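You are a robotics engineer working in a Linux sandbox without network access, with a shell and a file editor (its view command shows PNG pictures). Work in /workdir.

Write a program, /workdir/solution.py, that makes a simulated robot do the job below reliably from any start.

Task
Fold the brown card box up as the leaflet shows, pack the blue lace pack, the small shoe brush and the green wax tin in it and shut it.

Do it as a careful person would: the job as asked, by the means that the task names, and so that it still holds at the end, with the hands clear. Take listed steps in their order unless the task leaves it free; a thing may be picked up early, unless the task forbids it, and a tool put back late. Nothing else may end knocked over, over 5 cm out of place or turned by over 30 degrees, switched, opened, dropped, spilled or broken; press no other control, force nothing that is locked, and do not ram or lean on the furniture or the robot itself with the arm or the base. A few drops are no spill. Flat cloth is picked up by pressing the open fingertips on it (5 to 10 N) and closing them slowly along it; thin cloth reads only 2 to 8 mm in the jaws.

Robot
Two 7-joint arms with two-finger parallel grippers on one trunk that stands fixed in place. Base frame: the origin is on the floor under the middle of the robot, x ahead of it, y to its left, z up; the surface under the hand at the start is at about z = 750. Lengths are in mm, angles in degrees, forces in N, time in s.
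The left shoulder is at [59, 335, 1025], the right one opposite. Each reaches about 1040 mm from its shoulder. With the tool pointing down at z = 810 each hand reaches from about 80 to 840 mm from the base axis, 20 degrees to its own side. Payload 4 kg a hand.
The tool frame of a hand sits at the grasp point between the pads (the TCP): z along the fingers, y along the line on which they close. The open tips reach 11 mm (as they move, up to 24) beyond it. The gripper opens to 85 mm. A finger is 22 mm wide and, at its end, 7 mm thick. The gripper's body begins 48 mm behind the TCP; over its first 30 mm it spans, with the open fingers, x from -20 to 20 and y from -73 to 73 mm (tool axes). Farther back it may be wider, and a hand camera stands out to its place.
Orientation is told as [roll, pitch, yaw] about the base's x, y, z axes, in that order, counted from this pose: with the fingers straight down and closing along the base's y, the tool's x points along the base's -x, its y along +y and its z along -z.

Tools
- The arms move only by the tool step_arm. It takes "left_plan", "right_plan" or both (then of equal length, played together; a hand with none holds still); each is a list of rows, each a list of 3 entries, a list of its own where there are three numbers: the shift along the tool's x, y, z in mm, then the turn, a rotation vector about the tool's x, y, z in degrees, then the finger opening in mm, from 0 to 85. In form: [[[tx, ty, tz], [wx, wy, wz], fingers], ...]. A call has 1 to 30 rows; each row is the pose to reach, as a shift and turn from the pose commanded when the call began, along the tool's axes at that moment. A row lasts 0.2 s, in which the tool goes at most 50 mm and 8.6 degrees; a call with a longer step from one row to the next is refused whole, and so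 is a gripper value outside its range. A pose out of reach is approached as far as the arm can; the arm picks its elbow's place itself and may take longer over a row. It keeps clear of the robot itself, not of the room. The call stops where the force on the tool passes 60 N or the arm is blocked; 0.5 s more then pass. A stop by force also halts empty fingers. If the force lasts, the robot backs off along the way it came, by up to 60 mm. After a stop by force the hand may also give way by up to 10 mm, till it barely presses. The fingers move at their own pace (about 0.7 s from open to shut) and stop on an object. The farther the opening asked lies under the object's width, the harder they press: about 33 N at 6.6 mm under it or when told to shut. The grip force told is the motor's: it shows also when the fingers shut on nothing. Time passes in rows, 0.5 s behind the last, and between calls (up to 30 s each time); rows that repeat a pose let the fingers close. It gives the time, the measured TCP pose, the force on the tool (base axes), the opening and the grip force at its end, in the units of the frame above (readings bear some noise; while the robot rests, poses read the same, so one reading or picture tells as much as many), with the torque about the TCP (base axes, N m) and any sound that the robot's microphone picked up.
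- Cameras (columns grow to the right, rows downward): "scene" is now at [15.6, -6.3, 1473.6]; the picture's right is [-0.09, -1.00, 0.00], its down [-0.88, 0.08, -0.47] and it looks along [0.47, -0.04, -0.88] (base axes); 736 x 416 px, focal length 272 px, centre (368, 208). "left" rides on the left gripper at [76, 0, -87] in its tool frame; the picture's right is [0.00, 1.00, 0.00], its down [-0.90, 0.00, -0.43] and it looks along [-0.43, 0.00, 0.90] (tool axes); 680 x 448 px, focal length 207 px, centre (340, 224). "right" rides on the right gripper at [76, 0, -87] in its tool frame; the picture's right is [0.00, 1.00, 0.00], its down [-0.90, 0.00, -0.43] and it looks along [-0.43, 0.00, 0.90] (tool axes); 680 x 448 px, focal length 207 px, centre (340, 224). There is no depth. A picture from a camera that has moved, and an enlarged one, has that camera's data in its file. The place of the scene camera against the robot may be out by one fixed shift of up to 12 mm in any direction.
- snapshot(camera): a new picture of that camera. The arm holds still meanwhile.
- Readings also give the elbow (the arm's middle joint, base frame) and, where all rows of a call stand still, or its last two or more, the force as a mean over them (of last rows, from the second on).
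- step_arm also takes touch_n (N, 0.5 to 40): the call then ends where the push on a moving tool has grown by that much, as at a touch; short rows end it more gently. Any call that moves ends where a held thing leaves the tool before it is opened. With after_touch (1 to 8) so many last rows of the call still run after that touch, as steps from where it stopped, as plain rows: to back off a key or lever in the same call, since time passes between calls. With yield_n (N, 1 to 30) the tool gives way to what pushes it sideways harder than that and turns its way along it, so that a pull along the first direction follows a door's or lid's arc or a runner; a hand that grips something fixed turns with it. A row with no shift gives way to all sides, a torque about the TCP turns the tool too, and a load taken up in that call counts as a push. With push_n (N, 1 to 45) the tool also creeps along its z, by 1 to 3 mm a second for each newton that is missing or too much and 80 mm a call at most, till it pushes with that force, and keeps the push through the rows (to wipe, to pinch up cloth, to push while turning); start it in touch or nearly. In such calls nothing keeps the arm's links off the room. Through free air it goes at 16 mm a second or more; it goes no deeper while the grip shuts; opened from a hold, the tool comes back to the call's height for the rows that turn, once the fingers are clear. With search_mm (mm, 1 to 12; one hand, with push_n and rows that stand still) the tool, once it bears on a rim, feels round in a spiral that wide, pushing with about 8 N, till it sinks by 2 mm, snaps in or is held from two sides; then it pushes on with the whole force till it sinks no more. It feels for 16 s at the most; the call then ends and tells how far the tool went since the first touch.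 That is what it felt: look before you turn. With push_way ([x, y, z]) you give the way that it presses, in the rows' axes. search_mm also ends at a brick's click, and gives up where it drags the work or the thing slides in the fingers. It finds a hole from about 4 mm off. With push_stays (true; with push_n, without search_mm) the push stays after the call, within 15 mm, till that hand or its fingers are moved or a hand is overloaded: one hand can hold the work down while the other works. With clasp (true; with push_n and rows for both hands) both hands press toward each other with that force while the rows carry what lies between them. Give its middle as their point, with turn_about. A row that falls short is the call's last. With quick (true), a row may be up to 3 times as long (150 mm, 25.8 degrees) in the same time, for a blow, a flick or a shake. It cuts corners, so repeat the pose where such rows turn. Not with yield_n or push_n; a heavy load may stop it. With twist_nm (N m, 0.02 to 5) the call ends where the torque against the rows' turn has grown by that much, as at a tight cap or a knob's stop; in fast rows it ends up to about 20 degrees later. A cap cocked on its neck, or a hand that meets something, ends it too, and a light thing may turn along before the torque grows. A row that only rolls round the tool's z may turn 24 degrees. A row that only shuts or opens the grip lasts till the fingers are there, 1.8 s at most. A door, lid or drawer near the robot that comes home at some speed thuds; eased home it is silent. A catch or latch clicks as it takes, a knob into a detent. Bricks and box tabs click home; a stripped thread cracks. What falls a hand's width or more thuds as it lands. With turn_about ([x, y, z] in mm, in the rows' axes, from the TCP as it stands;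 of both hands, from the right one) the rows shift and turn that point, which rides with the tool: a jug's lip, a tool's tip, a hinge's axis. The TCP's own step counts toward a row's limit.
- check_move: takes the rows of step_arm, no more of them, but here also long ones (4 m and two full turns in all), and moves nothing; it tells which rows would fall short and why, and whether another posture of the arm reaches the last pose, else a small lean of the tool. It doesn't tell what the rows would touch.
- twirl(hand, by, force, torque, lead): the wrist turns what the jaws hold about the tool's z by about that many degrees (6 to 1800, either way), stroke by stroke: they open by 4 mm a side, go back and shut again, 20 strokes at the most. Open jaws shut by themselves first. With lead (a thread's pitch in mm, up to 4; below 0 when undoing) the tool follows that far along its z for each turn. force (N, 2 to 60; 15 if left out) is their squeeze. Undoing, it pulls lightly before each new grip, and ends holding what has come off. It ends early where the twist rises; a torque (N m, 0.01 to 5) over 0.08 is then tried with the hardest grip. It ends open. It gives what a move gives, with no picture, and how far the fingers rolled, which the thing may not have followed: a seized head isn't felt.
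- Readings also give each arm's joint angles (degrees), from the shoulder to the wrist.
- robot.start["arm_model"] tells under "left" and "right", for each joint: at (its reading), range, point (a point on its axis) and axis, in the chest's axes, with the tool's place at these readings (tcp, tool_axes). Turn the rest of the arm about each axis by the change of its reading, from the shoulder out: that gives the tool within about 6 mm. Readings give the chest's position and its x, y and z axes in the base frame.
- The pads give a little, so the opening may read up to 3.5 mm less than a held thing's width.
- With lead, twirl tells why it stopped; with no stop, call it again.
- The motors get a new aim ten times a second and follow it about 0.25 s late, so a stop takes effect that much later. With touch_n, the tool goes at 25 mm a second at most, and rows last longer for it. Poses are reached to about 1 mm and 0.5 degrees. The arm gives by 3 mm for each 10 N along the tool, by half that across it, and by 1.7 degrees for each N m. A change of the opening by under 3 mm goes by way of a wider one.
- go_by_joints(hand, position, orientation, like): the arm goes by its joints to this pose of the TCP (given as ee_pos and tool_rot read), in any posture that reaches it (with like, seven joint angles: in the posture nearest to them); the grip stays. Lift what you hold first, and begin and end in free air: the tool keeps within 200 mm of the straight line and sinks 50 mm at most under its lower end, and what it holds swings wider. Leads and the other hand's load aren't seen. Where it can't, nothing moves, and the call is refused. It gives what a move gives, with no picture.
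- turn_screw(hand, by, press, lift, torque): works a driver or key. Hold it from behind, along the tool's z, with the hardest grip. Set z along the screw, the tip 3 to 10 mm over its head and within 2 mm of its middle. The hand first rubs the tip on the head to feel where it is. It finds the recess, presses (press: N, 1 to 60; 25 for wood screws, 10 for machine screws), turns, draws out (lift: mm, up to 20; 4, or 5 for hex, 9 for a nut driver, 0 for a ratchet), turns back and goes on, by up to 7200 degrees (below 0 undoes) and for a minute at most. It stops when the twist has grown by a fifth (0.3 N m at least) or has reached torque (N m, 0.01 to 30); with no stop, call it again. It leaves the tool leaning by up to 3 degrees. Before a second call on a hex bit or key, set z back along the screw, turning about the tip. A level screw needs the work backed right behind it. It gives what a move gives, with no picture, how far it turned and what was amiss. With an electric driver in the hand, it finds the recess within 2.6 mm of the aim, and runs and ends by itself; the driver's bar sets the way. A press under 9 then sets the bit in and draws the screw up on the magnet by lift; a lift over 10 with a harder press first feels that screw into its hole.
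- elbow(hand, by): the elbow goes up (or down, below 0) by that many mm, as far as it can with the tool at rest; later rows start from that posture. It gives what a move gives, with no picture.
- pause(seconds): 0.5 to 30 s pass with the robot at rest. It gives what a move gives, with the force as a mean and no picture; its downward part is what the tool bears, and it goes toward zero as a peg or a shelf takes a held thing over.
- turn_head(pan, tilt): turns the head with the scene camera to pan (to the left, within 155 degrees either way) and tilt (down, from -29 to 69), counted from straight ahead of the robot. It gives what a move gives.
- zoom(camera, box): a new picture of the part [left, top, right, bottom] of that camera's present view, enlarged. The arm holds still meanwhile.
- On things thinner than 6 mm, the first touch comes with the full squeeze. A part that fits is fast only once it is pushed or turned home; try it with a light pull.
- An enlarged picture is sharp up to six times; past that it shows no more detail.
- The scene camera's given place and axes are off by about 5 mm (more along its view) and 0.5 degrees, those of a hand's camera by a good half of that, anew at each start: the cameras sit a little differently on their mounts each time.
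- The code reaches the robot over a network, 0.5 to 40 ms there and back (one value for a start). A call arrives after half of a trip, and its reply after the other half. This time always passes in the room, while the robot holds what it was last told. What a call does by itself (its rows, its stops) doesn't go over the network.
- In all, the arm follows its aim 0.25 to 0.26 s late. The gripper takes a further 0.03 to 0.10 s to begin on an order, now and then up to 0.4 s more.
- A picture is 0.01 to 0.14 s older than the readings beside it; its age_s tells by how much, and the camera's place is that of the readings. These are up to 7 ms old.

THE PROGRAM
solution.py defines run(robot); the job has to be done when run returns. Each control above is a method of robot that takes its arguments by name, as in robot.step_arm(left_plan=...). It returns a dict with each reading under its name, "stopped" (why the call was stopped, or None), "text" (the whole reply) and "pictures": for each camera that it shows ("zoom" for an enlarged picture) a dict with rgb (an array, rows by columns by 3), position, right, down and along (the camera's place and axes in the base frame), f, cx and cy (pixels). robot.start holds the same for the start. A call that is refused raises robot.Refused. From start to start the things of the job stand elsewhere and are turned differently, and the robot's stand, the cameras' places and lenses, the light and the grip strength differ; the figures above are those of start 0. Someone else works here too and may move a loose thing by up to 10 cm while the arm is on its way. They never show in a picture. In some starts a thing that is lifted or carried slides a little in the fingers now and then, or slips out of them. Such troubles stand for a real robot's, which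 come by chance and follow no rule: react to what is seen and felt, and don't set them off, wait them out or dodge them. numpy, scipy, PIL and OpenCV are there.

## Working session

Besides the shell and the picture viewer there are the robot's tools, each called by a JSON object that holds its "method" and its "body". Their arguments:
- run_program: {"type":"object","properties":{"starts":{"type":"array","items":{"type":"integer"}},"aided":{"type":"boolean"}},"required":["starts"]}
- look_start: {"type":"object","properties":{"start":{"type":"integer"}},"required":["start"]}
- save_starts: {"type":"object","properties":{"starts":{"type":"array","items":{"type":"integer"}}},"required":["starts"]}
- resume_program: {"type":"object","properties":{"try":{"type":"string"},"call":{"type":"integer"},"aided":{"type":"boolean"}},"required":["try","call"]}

Start 0 reads:
time: 0.0
left_ee_pos: [471.2, 270.1, 1001.8]
left_tool_rot: [0.0, 0.0, 0.0]
left_wrist_force: [-0.3, 0.5, -0.3]
left_moment: [0.01, -0.01, -0.01]
left_width: 85.2
left_grasp_force: 0.2
left_joint angles: [-9.9, 19.0, -24.3, 93.9, 8.3, 68.9, 163.7]
left_elbow: [194.9, 357.5, 1424.9]
right_ee_pos: [509.4, -188.8, 1012.9]
right_tool_rot: [0.0, 0.0, 0.0]
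right_wrist_force: [0.1, 0.8, 0.6]
right_moment: [0.02, 0.0, -0.01]
right_width: 85.1
right_grasp_force: 0.0
right_joint angles: [-12.7, 32.0, -50.4, 81.3, 24.7, 78.1, 141.5]
right_elbow: [272.1, -385.6, 1383.8]
chest position: [-0.0, 0.0, 1024.8]
chest axes: [[1.0, 0.0, 0.0], [0.0, 1.0, 0.0], [0.0, 0.0, 1.0]]
head pan, tilt: [-5.0, 61.8]
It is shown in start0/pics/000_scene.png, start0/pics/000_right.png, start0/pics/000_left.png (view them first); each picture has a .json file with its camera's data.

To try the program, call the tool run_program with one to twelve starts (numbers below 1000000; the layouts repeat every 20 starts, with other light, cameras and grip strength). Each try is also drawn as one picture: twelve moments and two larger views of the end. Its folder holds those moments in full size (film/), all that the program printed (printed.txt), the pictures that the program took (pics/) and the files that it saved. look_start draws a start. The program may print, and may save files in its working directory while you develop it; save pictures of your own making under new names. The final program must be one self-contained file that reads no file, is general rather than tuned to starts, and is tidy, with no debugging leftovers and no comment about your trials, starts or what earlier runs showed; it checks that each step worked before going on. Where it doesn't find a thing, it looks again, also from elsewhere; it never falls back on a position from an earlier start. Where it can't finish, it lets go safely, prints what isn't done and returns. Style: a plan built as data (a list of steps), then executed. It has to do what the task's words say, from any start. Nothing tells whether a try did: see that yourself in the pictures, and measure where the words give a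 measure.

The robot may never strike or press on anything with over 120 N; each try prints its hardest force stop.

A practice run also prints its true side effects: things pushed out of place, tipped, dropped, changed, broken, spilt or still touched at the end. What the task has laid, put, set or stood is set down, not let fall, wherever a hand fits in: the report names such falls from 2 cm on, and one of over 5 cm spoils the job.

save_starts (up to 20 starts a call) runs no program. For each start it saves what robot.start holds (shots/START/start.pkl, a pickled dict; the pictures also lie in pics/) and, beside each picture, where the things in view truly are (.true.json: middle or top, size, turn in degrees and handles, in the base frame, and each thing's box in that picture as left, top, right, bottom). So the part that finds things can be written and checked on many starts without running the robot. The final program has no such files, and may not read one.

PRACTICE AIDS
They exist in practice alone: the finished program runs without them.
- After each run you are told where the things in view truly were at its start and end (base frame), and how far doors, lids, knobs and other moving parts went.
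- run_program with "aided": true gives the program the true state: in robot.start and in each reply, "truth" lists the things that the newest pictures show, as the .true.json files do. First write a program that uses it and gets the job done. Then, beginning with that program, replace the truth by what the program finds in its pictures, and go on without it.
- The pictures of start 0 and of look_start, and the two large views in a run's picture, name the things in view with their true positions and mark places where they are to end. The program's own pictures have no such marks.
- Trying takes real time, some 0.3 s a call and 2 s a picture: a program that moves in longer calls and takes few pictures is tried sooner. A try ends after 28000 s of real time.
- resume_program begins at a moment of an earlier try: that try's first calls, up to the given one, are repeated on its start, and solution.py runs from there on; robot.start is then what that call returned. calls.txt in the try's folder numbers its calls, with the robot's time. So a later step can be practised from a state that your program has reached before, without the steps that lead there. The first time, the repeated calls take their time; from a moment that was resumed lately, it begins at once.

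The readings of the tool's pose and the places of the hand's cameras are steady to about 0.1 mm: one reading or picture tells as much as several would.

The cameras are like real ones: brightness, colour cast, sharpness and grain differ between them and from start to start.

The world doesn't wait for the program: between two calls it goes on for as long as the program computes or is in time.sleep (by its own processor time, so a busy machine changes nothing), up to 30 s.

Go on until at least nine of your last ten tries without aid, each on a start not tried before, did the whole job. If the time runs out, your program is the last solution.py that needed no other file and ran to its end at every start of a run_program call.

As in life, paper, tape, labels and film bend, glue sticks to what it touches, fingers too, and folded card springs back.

```bash
cd /workdir; ls -laR . | head -50; cat start0/pics/*.json; nproc; free -g; python3 -c "import cv2, scipy, numpy; print(cv2.__version__, scipy.__version__, numpy.__version__)"
```

```text
.:
total 16
drwxr-xr-x  4 agent agent 4096 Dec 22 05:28 .
drwxr-xr-x 22 root  root  4096 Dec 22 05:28 ..
drwxr-xr-x  2 agent agent 4096 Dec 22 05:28 pics
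drwxr-xr-x  3 agent agent 4096 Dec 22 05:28 start0

./pics:
total 8
drwxr-xr-x 2 agent agent 4096 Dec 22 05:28 .
drwxr-xr-x 4 agent agent 4096 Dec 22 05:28 ..

./start0:
total 12
drwxr-xr-x 3 agent agent 4096 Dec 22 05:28 .
drwxr-xr-x 4 agent agent 4096 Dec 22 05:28 ..
drwxr-xr-x 2 agent agent 4096 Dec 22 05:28 pics

./start0/pics:
total 1176
drwxr-xr-x 2 agent agent   4096 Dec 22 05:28 .
drwxr-xr-x 3 agent agent   4096 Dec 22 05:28 ..
-rw-r--r-- 1 agent agent    191 Jan  1  1970 000_left.json
-rw-r--r-- 1 agent agent 364274 Jan  1  1970 000_left.png
-rw-r--r-- 1 agent agent    192 Jan  1  1970 000_right.json
-rw-r--r-- 1 agent agent 395574 Jan  1  1970 000_right.png
-rw-r--r-- 1 agent agent    195 Jan  1  1970 000_scene.json
-rw-r--r-- 1 agent agent 421878 Jan  1  1970 000_scene.png
{"position": [394.4, 270.9, 1088.6], "right": [0.0018, 1.0, 0.0021], "down": [0.9026, -0.0025, 0.4303], "along": [0.4303, 0.001, -0.9026], "f": 206.9, "cx": 340.0, "cy": 224.0, "age_s": 0.04}{"position": [433.6, -188.2, 1099.7], "right": [0.002, 1.0, 0.002], "down": [0.9025, -0.0028, 0.4308], "along": [0.4308, 0.0009, -0.9025], "f": 206.9, "cx": 340.0, "cy": 224.0, "age_s": 0.049}{"position": [15.6, -6.3, 1473.6], "right": [-0.0876, -0.9962, 0.0], "down": [-0.8779, 0.0772, -0.4725], "along": [0.4707, -0.0414, -0.8813], "f": 271.9, "cx": 368.0, "cy": 208.0, "age_s": 0.044}2
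               total        used        free      shared  buff/cache   available
Mem:               3           0           3           0           0           3
Swap:              0           0           0
4.12.0 1.16.1 2.3.5
```

View /workdir/start0/pics/000_scene.png

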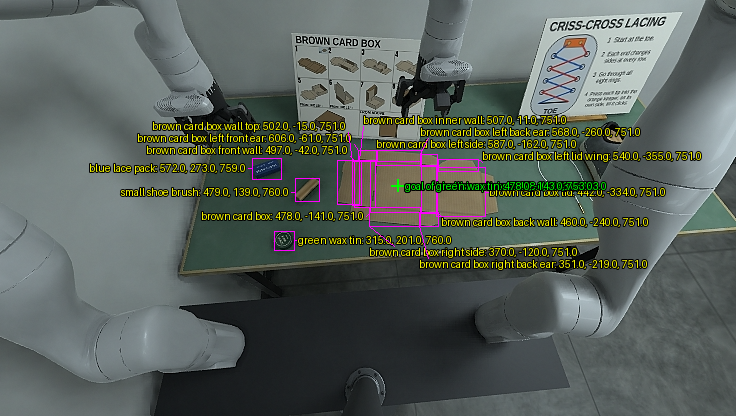

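View /workdir/start0/pics/000_right.png

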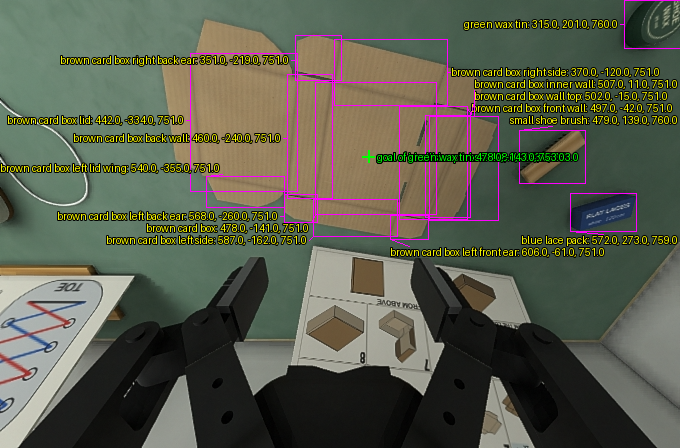

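View /workdir/start0/pics/000_left.png

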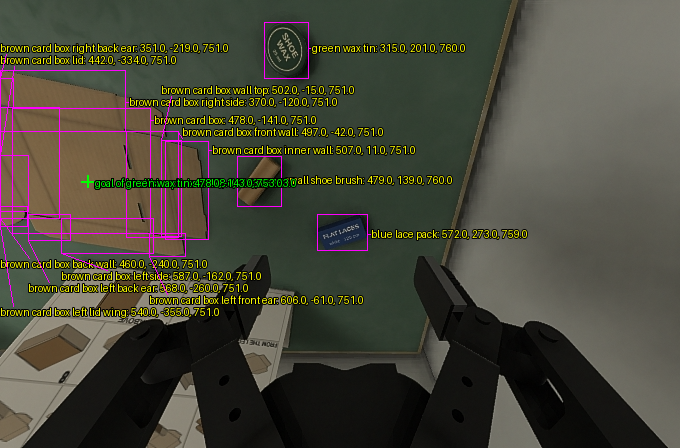

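{"method": "save_starts", "body": {"starts": [0,1,2,3,4,5,6,7,8,9,10,11,12,13,14,15,16,17,18,19]}}

```text
shots/0: start.pkl, pics/000_scene.true.json, pics/000_right.true.json, pics/000_left.true.json
shots/1: start.pkl, pics/000_scene.true.json, pics/000_right.true.json, pics/000_left.true.json
shots/2: start.pkl, pics/000_scene.true.json, pics/000_right.true.json, pics/000_left.true.json
shots/3: start.pkl, pics/000_scene.true.json, pics/000_right.true.json, pics/000_left.true.json
shots/4: start.pkl, pics/000_scene.true.json, pics/000_right.true.json, pics/000_left.true.json
shots/5: start.pkl, pics/000_scene.true.json, pics/000_right.true.json, pics/000_left.true.json
shots/6: start.pkl, pics/000_scene.true.json, pics/000_right.true.json, pics/000_left.true.json
shots/7: start.pkl, pics/000_scene.true.json, pics/000_right.true.json, pics/000_left.true.json
shots/8: start.pkl, pics/000_scene.true.json, pics/000_right.true.json, pics/000_left.true.json
shots/9: start.pkl, pics/000_scene.true.json, pics/000_right.true.json, pics/000_left.true.json
shots/10: start.pkl, pics/000_scene.true.json, pics/000_right.true.json, pics/000_left.true.json
shots/11: start.pkl, pics/000_scene.true.json, pics/000_right.true.json, pics/000_left.true.json
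shots/12: start.pkl, pics/000_scene.true.json, pics/000_right.true.json, pics/000_left.true.json
shots/13: start.pkl, pics/000_scene.true.json, pics/000_right.true.json, pics/000_left.true.json
shots/14: start.pkl, pics/000_scene.true.json, pics/000_right.true.json, pics/000_left.true.json
shots/15: start.pkl, pics/000_scene.true.json, pics/000_right.true.json, pics/000_left.true.json
shots/16: start.pkl, pics/000_scene.true.json, pics/000_right.true.json, pics/000_left.true.json
shots/17: start.pkl, pics/000_scene.true.json, pics/000_right.true.json, pics/000_left.true.json
shots/18: start.pkl, pics/000_scene.true.json, pics/000_right.true.json, pics/000_left.true.json
shots/19: start.pkl, pics/000_scene.true.json, pics/000_right.true.json, pics/000_left.true.json
```

```bash
cd /workdir; ls -la shots/0 shots/0/pics; cat shots/0/pics/000_scene.true.json; python3 -c "
import pickle
d=pickle.load(open('shots/0/start.pkl','rb'))
for k,v in d.items():
    if k=='pictures':
        for c,p in v.items(): print(c,{a:(b.shape if a=='rgb' else b) for a,b in p.items()})
    else: print(k,repr(v))
"
```

```text
shots/0:
total 2700
drwxr-xr-x  3 agent agent    4096 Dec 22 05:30 .
drwxr-xr-x 22 agent agent    4096 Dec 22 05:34 ..
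drwxr-xr-x  2 agent agent    4096 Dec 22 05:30 pics
-rw-r--r--  1 agent agent 2751034 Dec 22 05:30 start.pkl

shots/0/pics:
total 1140
drwxr-xr-x 2 agent agent   4096 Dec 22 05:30 .
drwxr-xr-x 3 agent agent   4096 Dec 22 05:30 ..
-rw-r--r-- 1 agent agent    191 Jan  1  1970 000_left.json
-rw-r--r-- 1 agent agent 347744 Jan  1  1970 000_left.png
-rw-r--r-- 1 agent agent   3393 Jan  1  1970 000_left.true.json
-rw-r--r-- 1 agent agent    192 Jan  1  1970 000_right.json
-rw-r--r-- 1 agent agent 379899 Jan  1  1970 000_right.png
-rw-r--r-- 1 agent agent   3406 Jan  1  1970 000_right.true.json
-rw-r--r-- 1 agent agent    195 Jan  1  1970 000_scene.json
-rw-r--r-- 1 agent agent 404617 Jan  1  1970 000_scene.png
-rw-r--r-- 1 agent agent   3415 Jan  1  1970 000_scene.true.json
{"time_s": 0.0, "things": [{"name": "brown card box", "centre": [478.0, -141.0, 751.0], "size": [173.0, 153.0, 3.0], "yaw": 169.0, "tilt": 0, "foot_top_z": [750.0, 753.0], "box": [370, 161, 421, 212]}, {"name": "blue lace pack", "centre": [572.0, 273.0, 759.0], "size": [80.0, 40.0, 19.0], "yaw": 110.0, "tilt": 0, "foot_top_z": [750.0, 769.0], "box": [252, 158, 281, 179]}, {"name": "brown card box inside", "top": [478.0, -143.0, 753.0], "size": [146.0, 116.0], "yaw": 169.0}, {"name": "small shoe brush", "centre": [479.0, 139.0, 760.0], "size": [85.0, 28.0, 21.0], "yaw": -42.0, "tilt": 0, "foot_top_z": [750.0, 771.0], "box": [295, 178, 319, 201]}, {"name": "green wax tin", "centre": [315.0, 201.0, 760.0], "size": [52.0, 52.0, 20.0], "yaw": 30.0, "tilt": 0, "foot_top_z": [750.0, 770.0], "box": [274, 231, 294, 250]}, {"name": "brown card box back wall", "centre": [460.0, -240.0, 751.0], "moves": "turns", "axis": [-0.98, 0.19, 0.0], "pivot": [464.0, -216.0, 751.0], "now": -0.0, "shut_open": [90.0, 0.0], "box": [421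, 165, 437, 213]}, {"name": "brown card box left side", "centre": [587.0, -162.0, 751.0], "moves": "turns", "axis": [-0.19, -0.98, 0.0], "pivot": [563.0, -157.0, 751.0], "now": 0.0, "shut_open": [90.0, 0.0], "box": [376, 150, 421, 165]}, {"name": "brown card box left back ear", "centre": [568.0, -260.0, 751.0], "handles": [[555.0, -278.0, 751.0]], "moves": "turns", "axis": [-0.98, 0.19, 0.0], "pivot": [574.0, -234.0, 751.0], "now": 0.0, "shut_open": [90.0, 0.0], "box": [420, 154, 437, 166]}, {"name": "brown card box front wall", "centre": [497.0, -42.0, 751.0], "moves": "turns", "axis": [0.98, -0.19, 0.0], "pivot": [493.0, -66.0, 751.0], "now": -0.0, "shut_open": [90.0, 0.0], "box": [354, 160, 375, 207]}, {"name": "brown card box right side", "centre": [370.0, -120.0, 751.0], "moves": "turns", "axis": [0.19, 0.98, 0.0], "pivot": [393.0, -125.0, 751.0], "now": 0.0, "shut_open": [90.0, 0.0], "box": [369, 207, 420, 226]}, {"name": "brown card box left front ear", "centre": [606.0, -61.0, 751.0], "handles": [[601.0, -37.0, 751.0]], "moves": "turns", "axis": [0.98, -0.19, 0.0], "pivot": [601.0, -90.0, 751.0], "now": -0.0, "shut_open": [90.0, 0.0], "box": [358, 150, 377, 161]}, {"name": "brown card box lid", "centre": [442.0, -334.0, 751.0], "moves": "turns", "axis": [-0.98, 0.19, 0.0], "pivot": [455.0, -263.0, 751.0], "now": 0.0, "shut_open": [90.0, 0.0], "box": [436, 167, 485, 216]}, {"name": "brown card box right back ear", "centre": [351.0, -219.0, 751.0], "handles": [[352.0, -240.0, 751.0]], "moves": "turns", "axis": [-0.98, 0.19, 0.0], "pivot": [355.0, -192.0, 751.0], "now": 0.0, "shut_open": [90.0, 0.0], "box": [419, 212, 438, 226]}, {"name": "brown card box left lid wing", "centre": [540.0, -355.0, 751.0], "handles": [[551.0, -369.0, 751.0]], "moves": "turns", "axis":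 [-0.19, -0.98, 0.0], "pivot": [522.0, -349.0, 751.0], "now": 0.0, "shut_open": [90.0, 0.0], "box": [438, 159, 478, 171]}, {"name": "brown card box wall top", "centre": [502.0, -15.0, 751.0], "moves": "turns", "axis": [0.98, -0.19, 0.0], "pivot": [501.0, -19.0, 751.0], "now": -0.0, "shut_open": [90.0, 0.0], "box": [352, 161, 361, 205]}, {"name": "brown card box inner wall", "centre": [507.0, 11.0, 751.0], "handles": [[510.0, 27.0, 751.0]], "moves": "turns", "axis": [0.98, -0.19, 0.0], "pivot": [503.0, -12.0, 751.0], "now": 0.0, "shut_open": [90.0, 0.0], "box": [337, 160, 359, 204]}]}stopped None
text 'time: 0.0\nleft_ee_pos: [471.2, 270.1, 1001.8]\nleft_tool_rot: [0.0, 0.0, 0.0]\nleft_wrist_force: [-0.3, 0.5, -0.3]\nleft_moment: [0.01, -0.01, -0.01]\nleft_width: 85.2\nleft_grasp_force: 0.2\nleft_joint angles: [-9.9, 19.0, -24.3, 93.9, 8.3, 68.9, 163.7]\nleft_elbow: [194.9, 357.5, 1424.9]\nright_ee_pos: [509.4, -188.8, 1012.9]\nright_tool_rot: [0.0, 0.0, 0.0]\nright_wrist_force: [0.1, 0.8, 0.6]\nright_moment: [0.02, 0.0, -0.01]\nright_width: 85.1\nright_grasp_force: 0.0\nright_joint angles: [-12.7, 32.0, -50.4, 81.3, 24.7, 78.1, 141.5]\nright_elbow: [272.1, -385.6, 1383.8]\nchest position: [-0.0, 0.0, 1024.8]\nchest axes: [[1.0, 0.0, 0.0], [0.0, 1.0, 0.0], [0.0, 0.0, 1.0]]\nhead pan, tilt: [-5.0, 61.8]'
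time 0.0
left_ee_pos [471.2, 270.1, 1001.8]
left_tool_rot [0.0, 0.0, 0.0]
left_wrist_force [-0.3, 0.5, -0.3]
left_moment [0.01, -0.01, -0.01]
left_width 85.2
left_grasp_force 0.2
left_joint angles [-9.9, 19.0, -24.3, 93.9, 8.3, 68.9, 163.7]
left_elbow [194.9, 357.5, 1424.9]
right_ee_pos [509.4, -188.8, 1012.9]
right_tool_rot [0.0, 0.0, 0.0]
right_wrist_force [0.1, 0.8, 0.6]
right_moment [0.02, 0.0, -0.01]
right_width 85.1
right_grasp_force 0.0
right_joint angles [-12.7, 32.0, -50.4, 81.3, 24.7, 78.1, 141.5]
right_elbow [272.1, -385.6, 1383.8]
chest position [-0.0, 0.0, 1024.8]
chest axes [[1.0, 0.0, 0.0], [0.0, 1.0, 0.0], [0.0, 0.0, 1.0]]
head pan, tilt [-5.0, 61.8]
scene {'position': array([  15.6,   -6.3, 1473.6]), 'right': array([-0.0876, -0.9962,  0.    ]), 'down': array([-0.8779,  0.0772, -0.4725]), 'along': array([ 0.4707, -0.0414, -0.8813]), 'f': 271.9, 'cx': 368.0, 'cy': 208.0, 'age_s': 0.044, 'rgb': (416, 736, 3)}
right {'position': array([ 433.6, -188.2, 1099.7]), 'right': array([0.002, 1.   , 0.002]), 'down': array([ 0.9025, -0.0028,  0.4308]), 'along': array([ 4.308e-01,  9.000e-04, -9.025e-01]), 'f': 206.9, 'cx': 340.0, 'cy': 224.0, 'age_s': 0.049, 'rgb': (448, 680, 3)}
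left {'position': array([ 394.4,  270.9, 1088.6]), 'right': array([0.0018, 1.    , 0.0021]), 'down': array([ 0.9026, -0.0025,  0.4303]), 'along': array([ 0.4303,  0.001 , -0.9026]), 'f': 206.9, 'cx': 340.0, 'cy': 224.0, 'age_s': 0.04, 'rgb': (448, 680, 3)}
arm_model {'left': {'at': [-9.91, 18.97, -24.35, 93.91, 8.27, 68.89, 163.75], 'range': [[-175.0, 175.0], [-126.0, 126.0], [-175.0, 175.0], [2.0, 145.0], [-175.0, 175.0], [-117.0, 117.0], [-175.0, 175.0]], 'point': [[60.0, 330.0, -128.4], [59.1, 335.3, 0.0], [125.4, 353.3, 198.9], [191.3, 359.0, 398.8], [376.5, 298.4, 324.6], [471.4, 270.6, 286.4], [471.3, 270.4, 119.0]], 'axis': [[0.0, 0.0, -1.0], [-0.172, 0.9851, 0.0], [0.3203, 0.0559, 0.9457], [0.2273, 0.9646, -0.134], [0.8956, -0.2611, -0.3601], [0.2799, 0.96, 0.0001], [0.0002, 0.0001, -1.0]], 'slides': [False, False, False, False, False, False, False], 'tcp': [471.4, 270.4, -23.1], 'tool_axes': [[-1.0, 0.0, -0.0002], [0.0, 1.0, 0.0001], [0.0002, 0.0001, -1.0]]}, 'right': {'at': [-12.65, 32.04, -50.44, 81.25, 24.7, 78.14, 141.51], 'range': [[-175.0, 175.0], [-126.0, 126.0], [-175.0, 175.0], [2.0, 145.0], [-175.0, 175.0], [-117.0, 117.0], [-175.0, 175.0]], 'point': [[60.0, -330.0, -128.4], [58.8, -335.2, 0.0], [166.3, -365.9, 178.3], [272.0, -385.5, 359.3], [428.6, -253.7, 319.2], [509.6, -189.0, 297.5], [509.6, -188.9, 130.0]], 'axis': [[0.0, 0.0, 1.0], [0.2191, 0.9757, 0.0], [-0.5176, 0.1162, -0.8477], [-0.4982, 0.7646, 0.409], [-0.7663, -0.6089, 0.205], [-0.6222, 0.7829, 0.0], [-0.0005, -0.0003, 1.0]], 'slides': [False, False, False, False, False, False, False], 'tcp': [509.7, -188.8, -12.0], 'tool_axes': [[-1.0, 0.0003, -0.0005], [0.0003, 1.0, 0.0003], [0.0005, 0.0003, -1.0]]}}
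```

```bash
cd /workdir; mkdir -p tmp; cat > tools_sum.py <<'E'
import json,pickle,numpy as np
for s in range(20):
    d=pickle.load(open(f'shots/{s}/start.pkl','rb'))
    T={}
    for c in ('scene','left','right'):
        for t in json.load(open(f'shots/{s}/pics/000_{c}.true.json'))['things']: T[t['name']]=t
    print(s,'L',d['left_ee_pos'],'R',d['right_ee_pos'],d['head pan, tilt'],d['chest position'],d['pictures']['scene']['f'],d['pictures']['left']['f'])
    for n,t in T.items():
        if 'pivot' not in t: print('    ',n,t.get('centre',t.get('top')),t['size'],t['yaw'],t.get('foot_top_z'))
E
python3 tools_sum.py
python3 -c "
from PIL import Image
ims=[Image.open(f'/workdir/shots/{s}/pics/000_scene.png') for s in range(20)]
for k in range(0,20,10):
    W=Image.new('RGB',(736*2,300*5))
    for i in range(10): W.paste(ims[k+i].crop((0,0,736,300)),((i%2)*736,(i//2)*300))
    W.save(f'/workdir/tmp/m{k}.png')
"
```

```text
0 L [471.2, 270.1, 1001.8] R [509.4, -188.8, 1012.9] [-5.0, 61.8] [-0.0, 0.0, 1024.8] 271.9 206.9
     brown card box [478.0, -141.0, 751.0] [173.0, 153.0, 3.0] 169.0 [750.0, 753.0]
     blue lace pack [572.0, 273.0, 759.0] [80.0, 40.0, 19.0] 110.0 [750.0, 769.0]
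     brown card box inside [478.0, -143.0, 753.0] [146.0, 116.0] 169.0 None
     small shoe brush [479.0, 139.0, 760.0] [85.0, 28.0, 21.0] -42.0 [750.0, 771.0]
     green wax tin [315.0, 201.0, 760.0] [52.0, 52.0, 20.0] 30.0 [750.0, 770.0]
1 L [485.6, 244.0, 1046.0] R [522.0, -149.5, 998.8] [6.2, 60.6] [0.0, -0.1, 1025.0] 310.9 206.9
     brown card box [466.0, -100.0, 751.0] [173.0, 153.0, 3.0] 150.0 [750.0, 753.0]
     blue lace pack [318.0, 229.0, 759.0] [80.0, 40.0, 19.0] -52.0 [750.0, 769.0]
     brown card box inside [466.0, -101.0, 753.0] [146.0, 116.0] 150.0 None
     small shoe brush [498.0, 230.0, 760.0] [85.0, 28.0, 21.0] 121.0 [750.0, 771.0]
     green wax tin [478.0, 127.0, 760.0] [52.0, 52.0, 20.0] 99.0 [750.0, 770.0]
     leaflet [739.0, -49.0, 883.0] [420.0, 193.0, 265.0] -88.0 [750.0, 1015.0]
2 L [509.5, 365.6, 1005.4] R [531.7, -111.2, 1024.8] [7.5, 59.0] [-0.2, -0.0, 1024.8] 283.8 206.9
     brown card box [470.0, -48.0, 751.0] [173.0, 153.0, 3.0] -178.0 [750.0, 753.0]
     blue lace pack [302.0, 95.0, 759.0] [80.0, 40.0, 19.0] 40.0 [750.0, 769.0]
     brown card box inside [470.0, -49.0, 753.0] [146.0, 116.0] -178.0 None
     small shoe brush [445.0, 271.0, 760.0] [85.0, 28.0, 21.0] -145.0 [750.0, 771.0]
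     green wax tin [633.0, 155.0, 760.0] [52.0, 52.0, 20.0] 45.0 [750.0, 770.0]
     leaflet [791.0, -177.0, 883.0] [420.0, 193.0, 265.0] -92.0 [750.0, 1015.0]
3 L [418.9, 189.8, 1068.1] R [443.5, -121.8, 1059.2] [-24.5, 68.8] [-0.1, -0.1, 1024.7] 260.4 206.9
     brown card box [473.0, -114.0, 751.0] [173.0, 153.0, 3.0] -180.0 [750.0, 753.0]
     blue lace pack [308.0, 67.0, 759.0] [80.0, 40.0, 19.0] -61.0 [750.0, 769.0]
     brown card box inside [473.0, -116.0, 753.0] [146.0, 116.0] -180.0 None
     small shoe brush [642.0, 154.0, 760.0] [85.0, 28.0, 21.0] 157.0 [750.0, 771.0]
     green wax tin [464.0, 183.0, 760.0] [52.0, 52.0, 20.0] -89.0 [750.0, 770.0]
4 L [418.6, 190.1, 1075.6] R [448.4, -102.0, 1091.0] [-21.6, 68.8] [-0.1, 0.0, 1024.8] 329.0 206.9
     brown card box [326.0, -141.0, 751.0] [173.0, 153.0, 3.0] 173.0 [750.0, 753.0]
     blue lace pack [246.0, 98.0, 759.0] [80.0, 40.0, 19.0] 113.0 [750.0, 769.0]
     brown card box inside [326.0, -142.0, 753.0] [146.0, 116.0] 173.0 None
     small shoe brush [328.0, 203.0, 760.0] [85.0, 28.0, 21.0] -164.0 [750.0, 771.0]
     green wax tin [476.0, 186.0, 760.0] [52.0, 52.0, 20.0] -77.0 [750.0, 770.0]
     leaflet [685.0, -54.0, 883.0] [420.0, 193.0, 265.0] -92.0 [750.0, 1015.0]
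5 L [486.0, 243.7, 990.4] R [514.9, -173.5, 1001.6] [-4.5, 59.0] [-0.1, -0.0, 1024.9] 312.7 206.9
     brown card box [463.0, -118.0, 751.0] [173.0, 153.0, 3.0] -168.0 [750.0, 753.0]
     blue lace pack [364.0, 143.0, 759.0] [80.0, 40.0, 19.0] 27.0 [750.0, 769.0]
     brown card box inside [463.0, -120.0, 753.0] [146.0, 116.0] -168.0 None
     small shoe brush [474.0, 212.0, 760.0] [85.0, 28.0, 21.0] 108.0 [750.0, 771.0]
     green wax tin [684.0, 172.0, 760.0] [52.0, 52.0, 20.0] 104.0 [750.0, 770.0]
6 L [474.0, 265.4, 1089.2] R [516.1, -170.0, 1012.1] [3.1, 59.9] [0.0, 0.1, 1024.7] 281.2 206.9
     brown card box [379.0, -95.0, 751.0] [173.0, 153.0, 3.0] -148.0 [750.0, 753.0]
     blue lace pack [467.0, 269.0, 759.0] [80.0, 40.0, 19.0] -88.0 [750.0, 769.0]
     brown card box inside [380.0, -96.0, 753.0] [146.0, 116.0] -148.0 None
     small shoe brush [576.0, 180.0, 760.0] [85.0, 28.0, 21.0] 27.0 [750.0, 771.0]
     green wax tin [555.0, 285.0, 760.0] [52.0, 52.0, 20.0] -43.0 [750.0, 770.0]
     leaflet [714.0, -126.0, 883.0] [420.0, 193.0, 265.0] -79.0 [750.0, 1015.0]
7 L [484.8, 245.6, 1072.1] R [525.1, -139.7, 1034.6] [32.7, 68.8] [-0.0, -0.0, 1024.7] 265.4 206.9
     brown card box [373.0, -41.0, 751.0] [173.0, 153.0, 3.0] -172.0 [750.0, 753.0]
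     blue lace pack [424.0, 238.0, 759.0] [80.0, 40.0, 19.0] 87.0 [750.0, 769.0]
     brown card box inside [374.0, -42.0, 753.0] [146.0, 116.0] -172.0 None
     small shoe brush [587.0, 202.0, 760.0] [85.0, 28.0, 21.0] 87.0 [750.0, 771.0]
     green wax tin [629.0, 86.0, 760.0] [52.0, 52.0, 20.0] -162.0 [750.0, 770.0]
     leaflet [712.0, -223.0, 883.0] [420.0, 193.0, 265.0] -103.0 [750.0, 1015.0]
8 L [470.7, 271.5, 1056.7] R [514.8, -173.2, 1017.6] [-4.5, 64.5] [-0.0, 0.1, 1024.6] 249.2 206.9
     brown card box [451.0, -60.0, 751.0] [173.0, 153.0, 3.0] -179.0 [750.0, 753.0]
     blue lace pack [413.0, 253.0, 759.0] [80.0, 40.0, 19.0] 87.0 [750.0, 769.0]
     brown card box inside [451.0, -62.0, 753.0] [146.0, 116.0] -179.0 None
     small shoe brush [543.0, 218.0, 760.0] [85.0, 28.0, 21.0] -24.0 [750.0, 771.0]
     green wax tin [257.0, 79.0, 760.0] [52.0, 52.0, 20.0] 103.0 [750.0, 770.0]
     leaflet [721.0, -65.0, 883.0] [420.0, 193.0, 265.0] -82.0 [750.0, 1015.0]
9 L [481.2, 252.4, 1073.2] R [414.5, -198.7, 1081.9] [7.2, 57.7] [-0.0, -0.1, 1024.9] 300.3 206.9
     brown card box [470.0, -149.0, 751.0] [173.0, 153.0, 3.0] 154.0 [750.0, 753.0]
     blue lace pack [423.0, 227.0, 759.0] [80.0, 40.0, 19.0] 5.0 [750.0, 769.0]
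     brown card box inside [469.0, -151.0, 753.0] [146.0, 116.0] 154.0 None
     small shoe brush [503.0, 166.0, 760.0] [85.0, 28.0, 21.0] -179.0 [750.0, 771.0]
     green wax tin [631.0, 212.0, 760.0] [52.0, 52.0, 20.0] 164.0 [750.0, 770.0]
10 L [438.5, 320.8, 1086.0] R [376.1, -4.7, 1032.2] [11.7, 59.4] [0.1, -0.0, 1024.7] 286.8 206.9
     brown card box [396.0, -54.0, 751.0] [173.0, 153.0, 3.0] -162.0 [750.0, 753.0]
     blue lace pack [295.0, 223.0, 759.0] [80.0, 40.0, 19.0] -127.0 [750.0, 769.0]
     brown card box inside [396.0, -55.0, 753.0] [146.0, 116.0] -162.0 None
     small shoe brush [424.0, 278.0, 760.0] [85.0, 28.0, 21.0] 52.0 [750.0, 771.0]
     green wax tin [581.0, 261.0, 760.0] [52.0, 52.0, 20.0] -177.0 [750.0, 770.0]
11 L [517.0, 355.0, 1024.5] R [446.7, -109.5, 1067.8] [7.4, 61.2] [0.1, -0.0, 1024.7] 272.0 206.9
     brown card box [367.0, -48.0, 751.0] [173.0, 153.0, 3.0] 170.0 [750.0, 753.0]
     blue lace pack [336.0, 278.0, 759.0] [80.0, 40.0, 19.0] -133.0 [750.0, 769.0]
     brown card box inside [367.0, -50.0, 753.0] [146.0, 116.0] 170.0 None
     small shoe brush [441.0, 290.0, 760.0] [85.0, 28.0, 21.0] 68.0 [750.0, 771.0]
     green wax tin [547.0, 185.0, 760.0] [52.0, 52.0, 20.0] -114.0 [750.0, 770.0]
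     leaflet [675.0, -150.0, 883.0] [420.0, 193.0, 265.0] -91.0 [750.0, 1015.0]
12 L [445.9, 310.5, 1079.8] R [447.3, -106.6, 1086.6] [21.1, 58.8] [0.2, -0.1, 1024.9] 250.7 206.9
     brown card box [523.0, -67.0, 751.0] [173.0, 153.0, 3.0] -172.0 [750.0, 753.0]
     blue lace pack [353.0, 296.0, 759.0] [80.0, 40.0, 19.0] 119.0 [750.0, 769.0]
     brown card box inside [523.0, -69.0, 753.0] [146.0, 116.0] -172.0 None
     small shoe brush [410.0, 142.0, 760.0] [85.0, 28.0, 21.0] -7.0 [750.0, 771.0]
     green wax tin [518.0, 276.0, 760.0] [52.0, 52.0, 20.0] 62.0 [750.0, 770.0]
13 L [477.2, 260.2, 1000.8] R [487.5, -240.3, 1013.8] [-3.6, 59.4] [-0.0, -0.1, 1024.8] 329.4 206.9
     brown card box [457.0, -134.0, 751.0] [173.0, 153.0, 3.0] 134.0 [750.0, 753.0]
     blue lace pack [392.0, 86.0, 759.0] [80.0, 40.0, 19.0] -172.0 [750.0, 769.0]
     brown card box inside [455.0, -135.0, 753.0] [146.0, 116.0] 134.0 None
     small shoe brush [427.0, 232.0, 760.0] [85.0, 28.0, 21.0] -120.0 [750.0, 771.0]
     green wax tin [520.0, 91.0, 760.0] [52.0, 52.0, 20.0] -97.0 [750.0, 770.0]
     leaflet [756.0, -187.0, 883.0] [420.0, 193.0, 265.0] -93.0 [750.0, 1015.0]
14 L [523.5, 345.0, 1039.5] R [451.1, -89.1, 1053.8] [18.4, 61.4] [0.0, 0.1, 1024.9] 279.5 206.9
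     brown card box [423.0, -54.0, 751.0] [173.0, 153.0, 3.0] -166.0 [750.0, 753.0]
     blue lace pack [461.0, 252.0, 759.0] [80.0, 40.0, 19.0] 20.0 [750.0, 769.0]
     brown card box inside [423.0, -56.0, 753.0] [146.0, 116.0] -166.0 None
     small shoe brush [485.0, 340.0, 760.0] [85.0, 28.0, 21.0] 137.0 [750.0, 771.0]
     green wax tin [588.0, 132.0, 760.0] [52.0, 52.0, 20.0] 80.0 [750.0, 770.0]
15 L [481.7, 251.3, 1076.1] R [444.4, -117.5, 1067.7] [6.9, 58.7] [-0.1, 0.0, 1024.8] 309.9 206.9
     brown card box [425.0, -105.0, 751.0] [173.0, 153.0, 3.0] 155.0 [750.0, 753.0]
     blue lace pack [421.0, 231.0, 759.0] [80.0, 40.0, 19.0] -81.0 [750.0, 769.0]
     brown card box inside [425.0, -107.0, 753.0] [146.0, 116.0] 155.0 None
     small shoe brush [489.0, 144.0, 760.0] [85.0, 28.0, 21.0] 90.0 [750.0, 771.0]
     green wax tin [605.0, 139.0, 760.0] [52.0, 52.0, 20.0] 0.0 [750.0, 770.0]
16 L [477.7, 259.0, 1060.2] R [532.3, -109.6, 994.4] [3.0, 59.1] [-0.1, 0.1, 1024.6] 304.7 206.9
     brown card box [436.0, -103.0, 751.0] [173.0, 153.0, 3.0] 150.0 [750.0, 753.0]
     blue lace pack [352.0, 171.0, 759.0] [80.0, 40.0, 19.0] -145.0 [750.0, 769.0]
     brown card box inside [435.0, -105.0, 753.0] [146.0, 116.0] 150.0 None
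     small shoe brush [558.0, 254.0, 760.0] [85.0, 28.0, 21.0] -159.0 [750.0, 771.0]
     green wax tin [468.0, 153.0, 760.0] [52.0, 52.0, 20.0] 162.0 [750.0, 770.0]
     leaflet [762.0, -210.0, 883.0] [420.0, 193.0, 265.0] -85.0 [750.0, 1015.0]
17 L [488.8, 238.2, 1035.8] R [512.7, -180.3, 1022.2] [11.0, 58.3] [-0.0, -0.1, 1024.9] 266.1 206.9
     brown card box [443.0, -96.0, 751.0] [173.0, 153.0, 3.0] 157.0 [750.0, 753.0]
     blue lace pack [425.0, 358.0, 759.0] [80.0, 40.0, 19.0] -126.0 [750.0, 769.0]
     brown card box inside [442.0, -97.0, 753.0] [146.0, 116.0] 157.0 None
     small shoe brush [385.0, 160.0, 760.0] [85.0, 28.0, 21.0] -179.0 [750.0, 771.0]
     green wax tin [581.0, 169.0, 760.0] [52.0, 52.0, 20.0] 143.0 [750.0, 770.0]
     leaflet [716.0, -145.0, 883.0] [420.0, 193.0, 265.0] -100.0 [750.0, 1015.0]
18 L [445.5, 311.1, 1072.4] R [524.0, -142.7, 1026.3] [11.8, 57.9] [0.3, -0.0, 1024.8] 295.1 206.9
     brown card box [424.0, -24.0, 751.0] [173.0, 153.0, 3.0] 157.0 [750.0, 753.0]
     blue lace pack [472.0, 258.0, 759.0] [80.0, 40.0, 19.0] -44.0 [750.0, 769.0]
     brown card box inside [424.0, -26.0, 753.0] [146.0, 116.0] 157.0 None
     small shoe brush [329.0, 233.0, 760.0] [85.0, 28.0, 21.0] 139.0 [750.0, 771.0]
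     green wax tin [624.0, 203.0, 760.0] [52.0, 52.0, 20.0] -164.0 [750.0, 770.0]
     leaflet [747.0, -145.0, 883.0] [420.0, 193.0, 265.0] -96.0 [750.0, 1015.0]
19 L [416.3, 433.2, 1091.5] R [376.3, 1.7, 987.2] [43.3, 65.9] [0.0, 0.0, 1024.9] 320.4 206.9
     brown card box [345.0, 40.0, 751.0] [173.0, 153.0, 3.0] -174.0 [750.0, 753.0]
     blue lace pack [588.0, 339.0, 759.0] [80.0, 40.0, 19.0] 80.0 [750.0, 769.0]
     brown card box inside [345.0, 39.0, 753.0] [146.0, 116.0] -174.0 None
     small shoe brush [451.0, 329.0, 760.0] [85.0, 28.0, 21.0] -86.0 [750.0, 771.0]
     green wax tin [347.0, 337.0, 760.0] [52.0, 52.0, 20.0] 41.0 [750.0, 770.0]
```

View /workdir/tmp/m0.png

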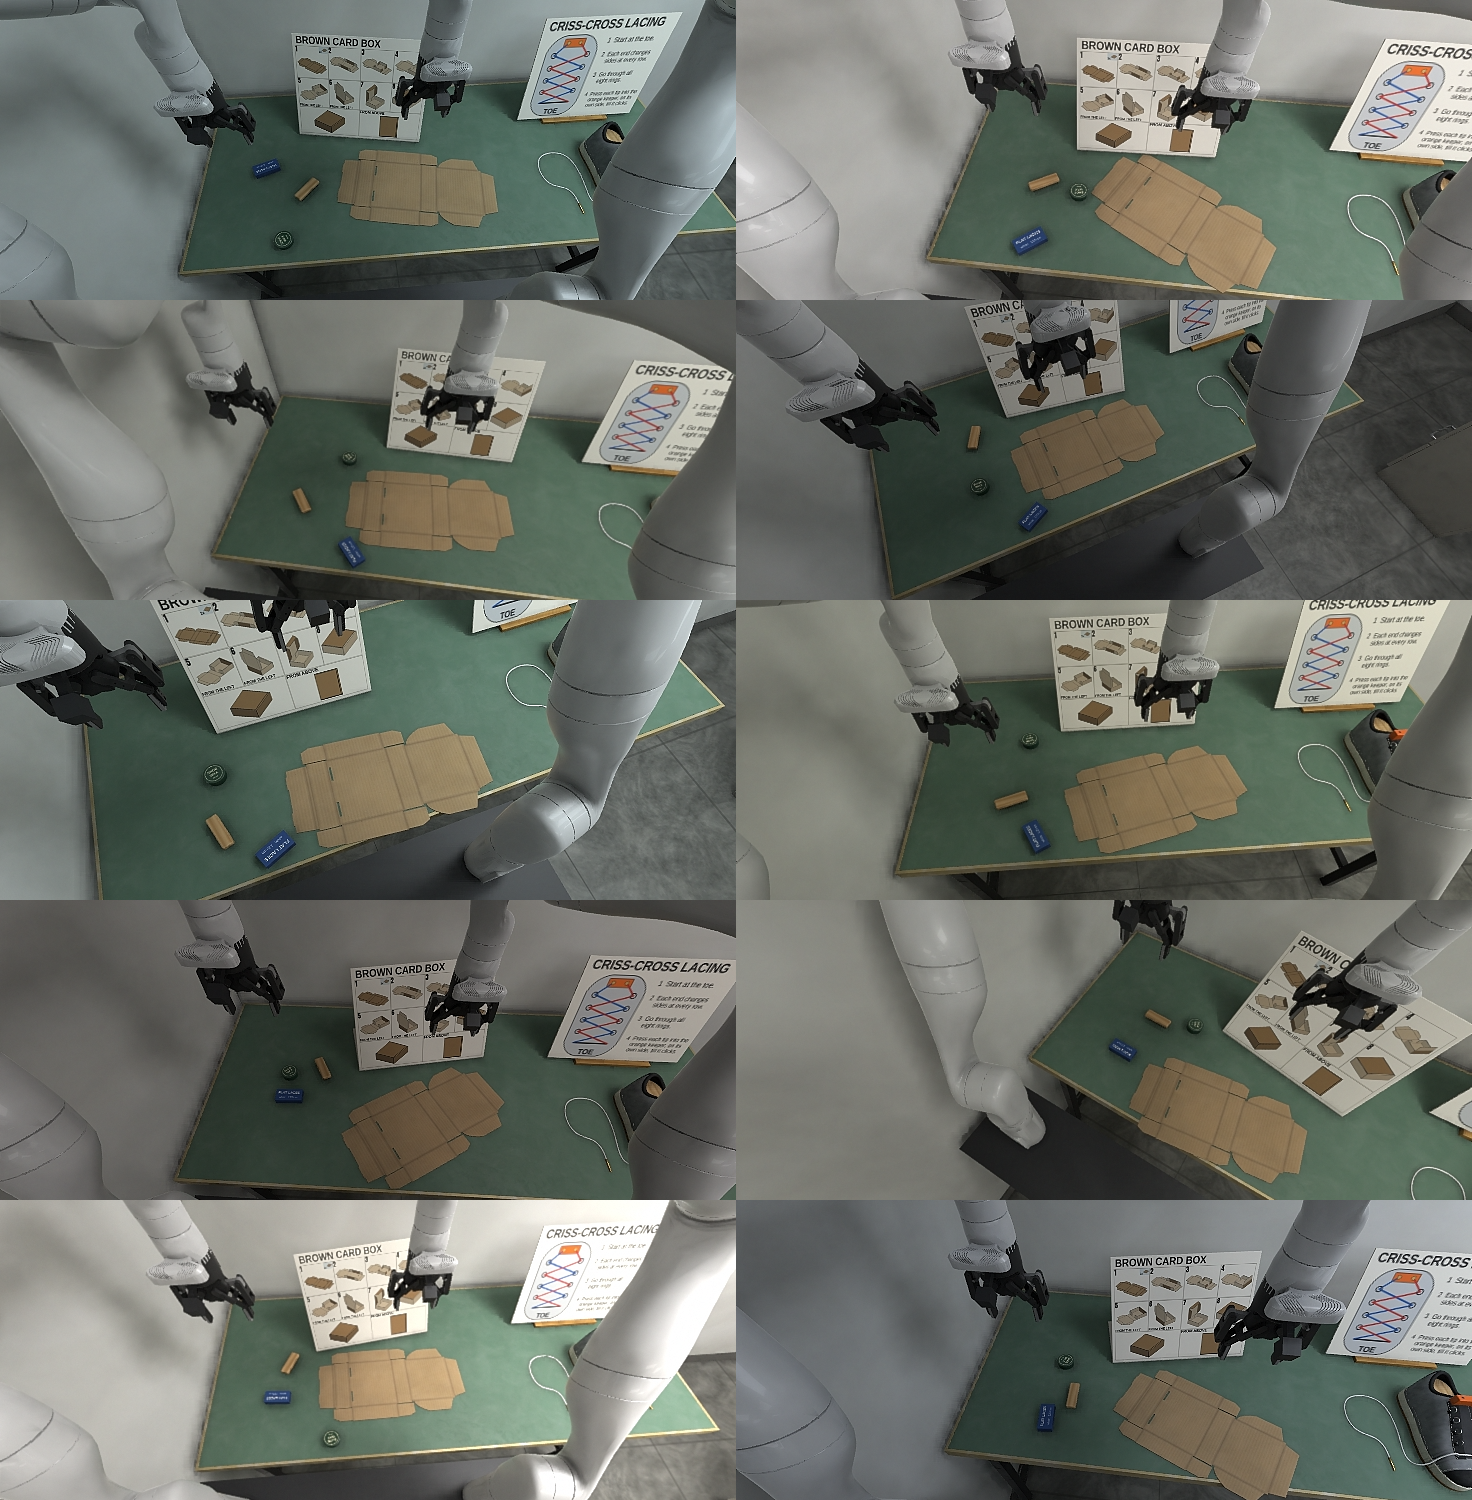

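View /workdir/tmp/m10.png

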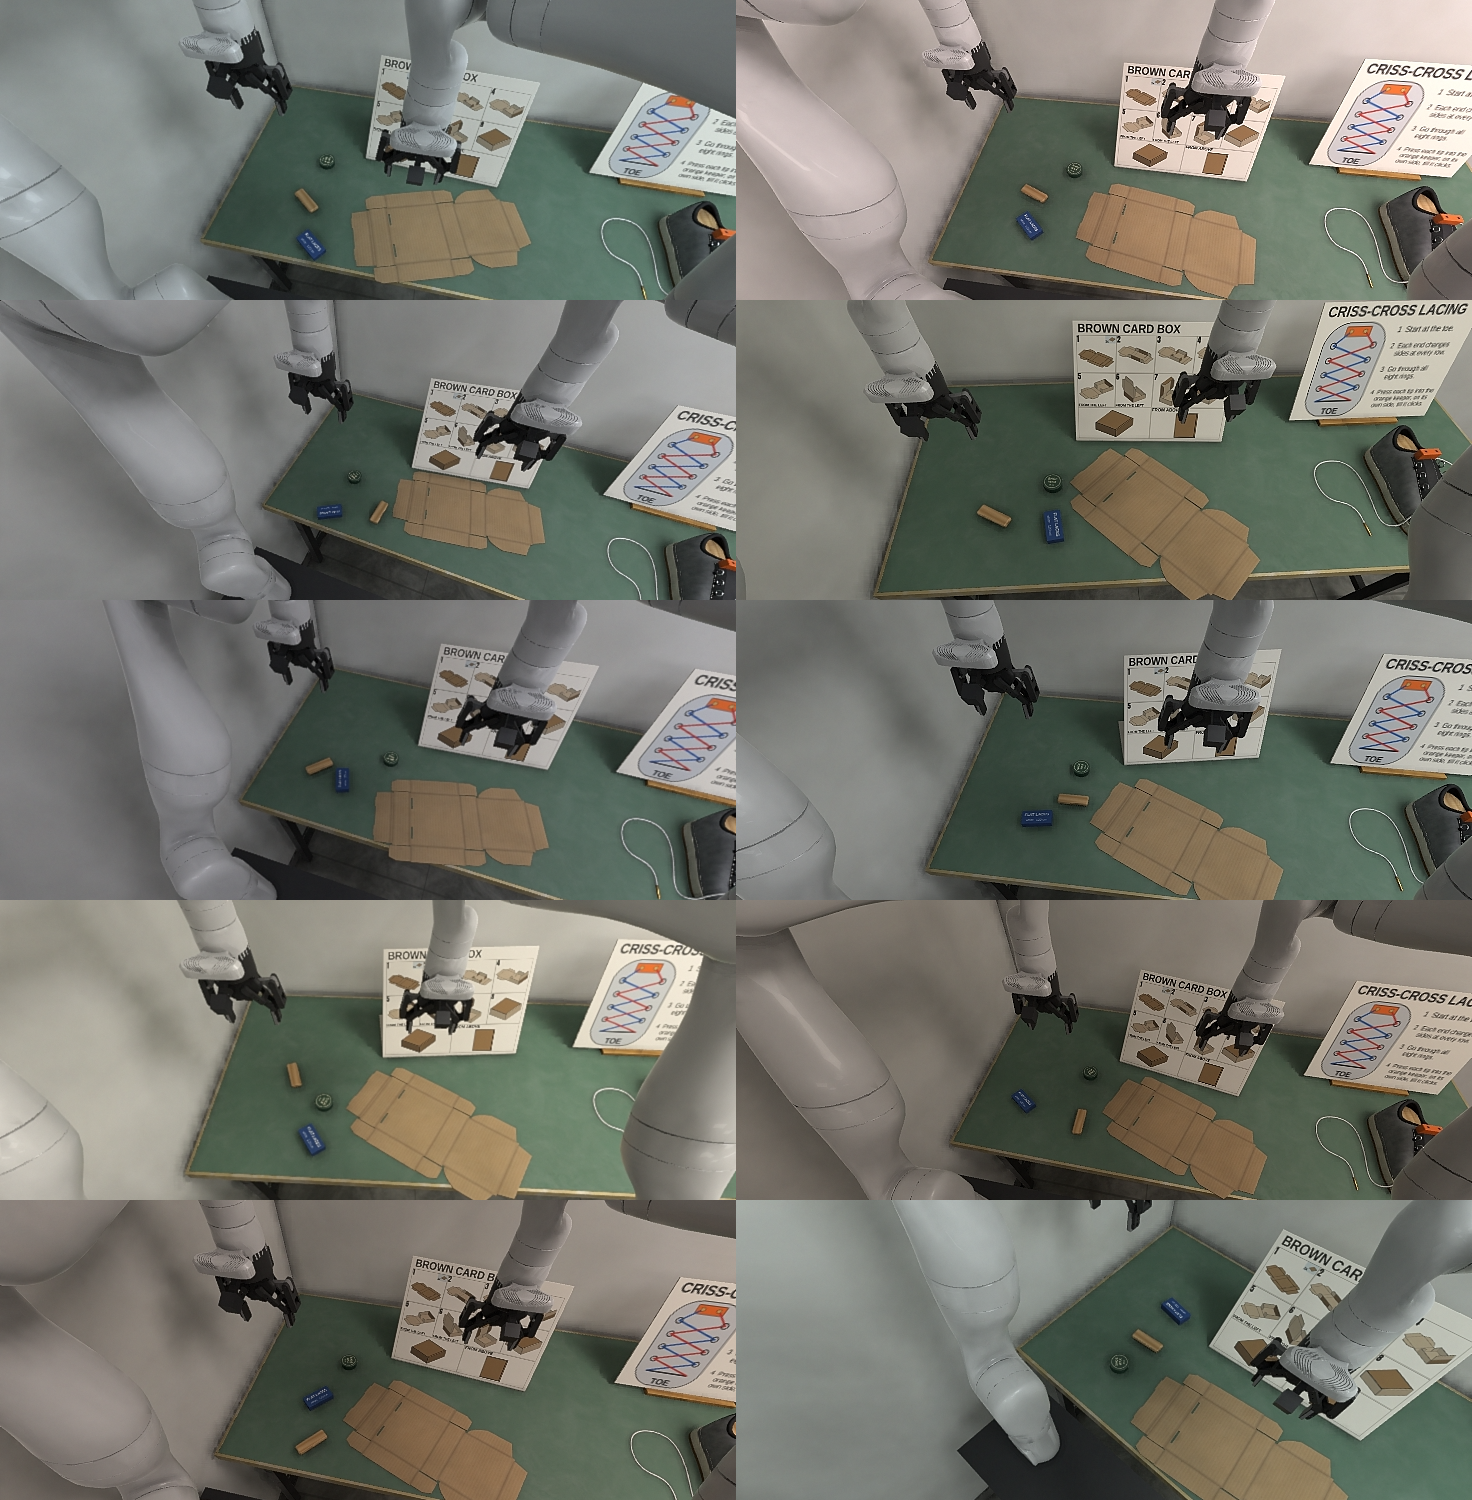

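```bash
cd /workdir; cat > solution.py <<'E'
import numpy as np, json, pickle
def run(robot):
    print([m for m in dir(robot) if not m.startswith('_')])
    print(json.dumps(robot.start.get('truth')))
    rows=[[[0,-30*(i+1),0],[0,0,0],85] for i in range(10)]
    r=robot.step_arm(right_plan=rows)
    print(r['text']); print(r.keys(), r['pictures'].keys())
    r=robot.zoom(camera='scene',box=[285,25,435,150])
    print(r['text'])
    r=robot.zoom(camera='scene',box=[290,45,360,115])
    r=robot.zoom(camera='scene',box=[355,45,425,115])
    r=robot.zoom(camera='scene',box=[290,100,430,145])
    r=robot.zoom(camera='scene',box=[330,140,510,235])
    r=robot.snapshot(camera='scene')
    print(json.dumps(r.get('truth')))
E
```

```text
(no output)
```

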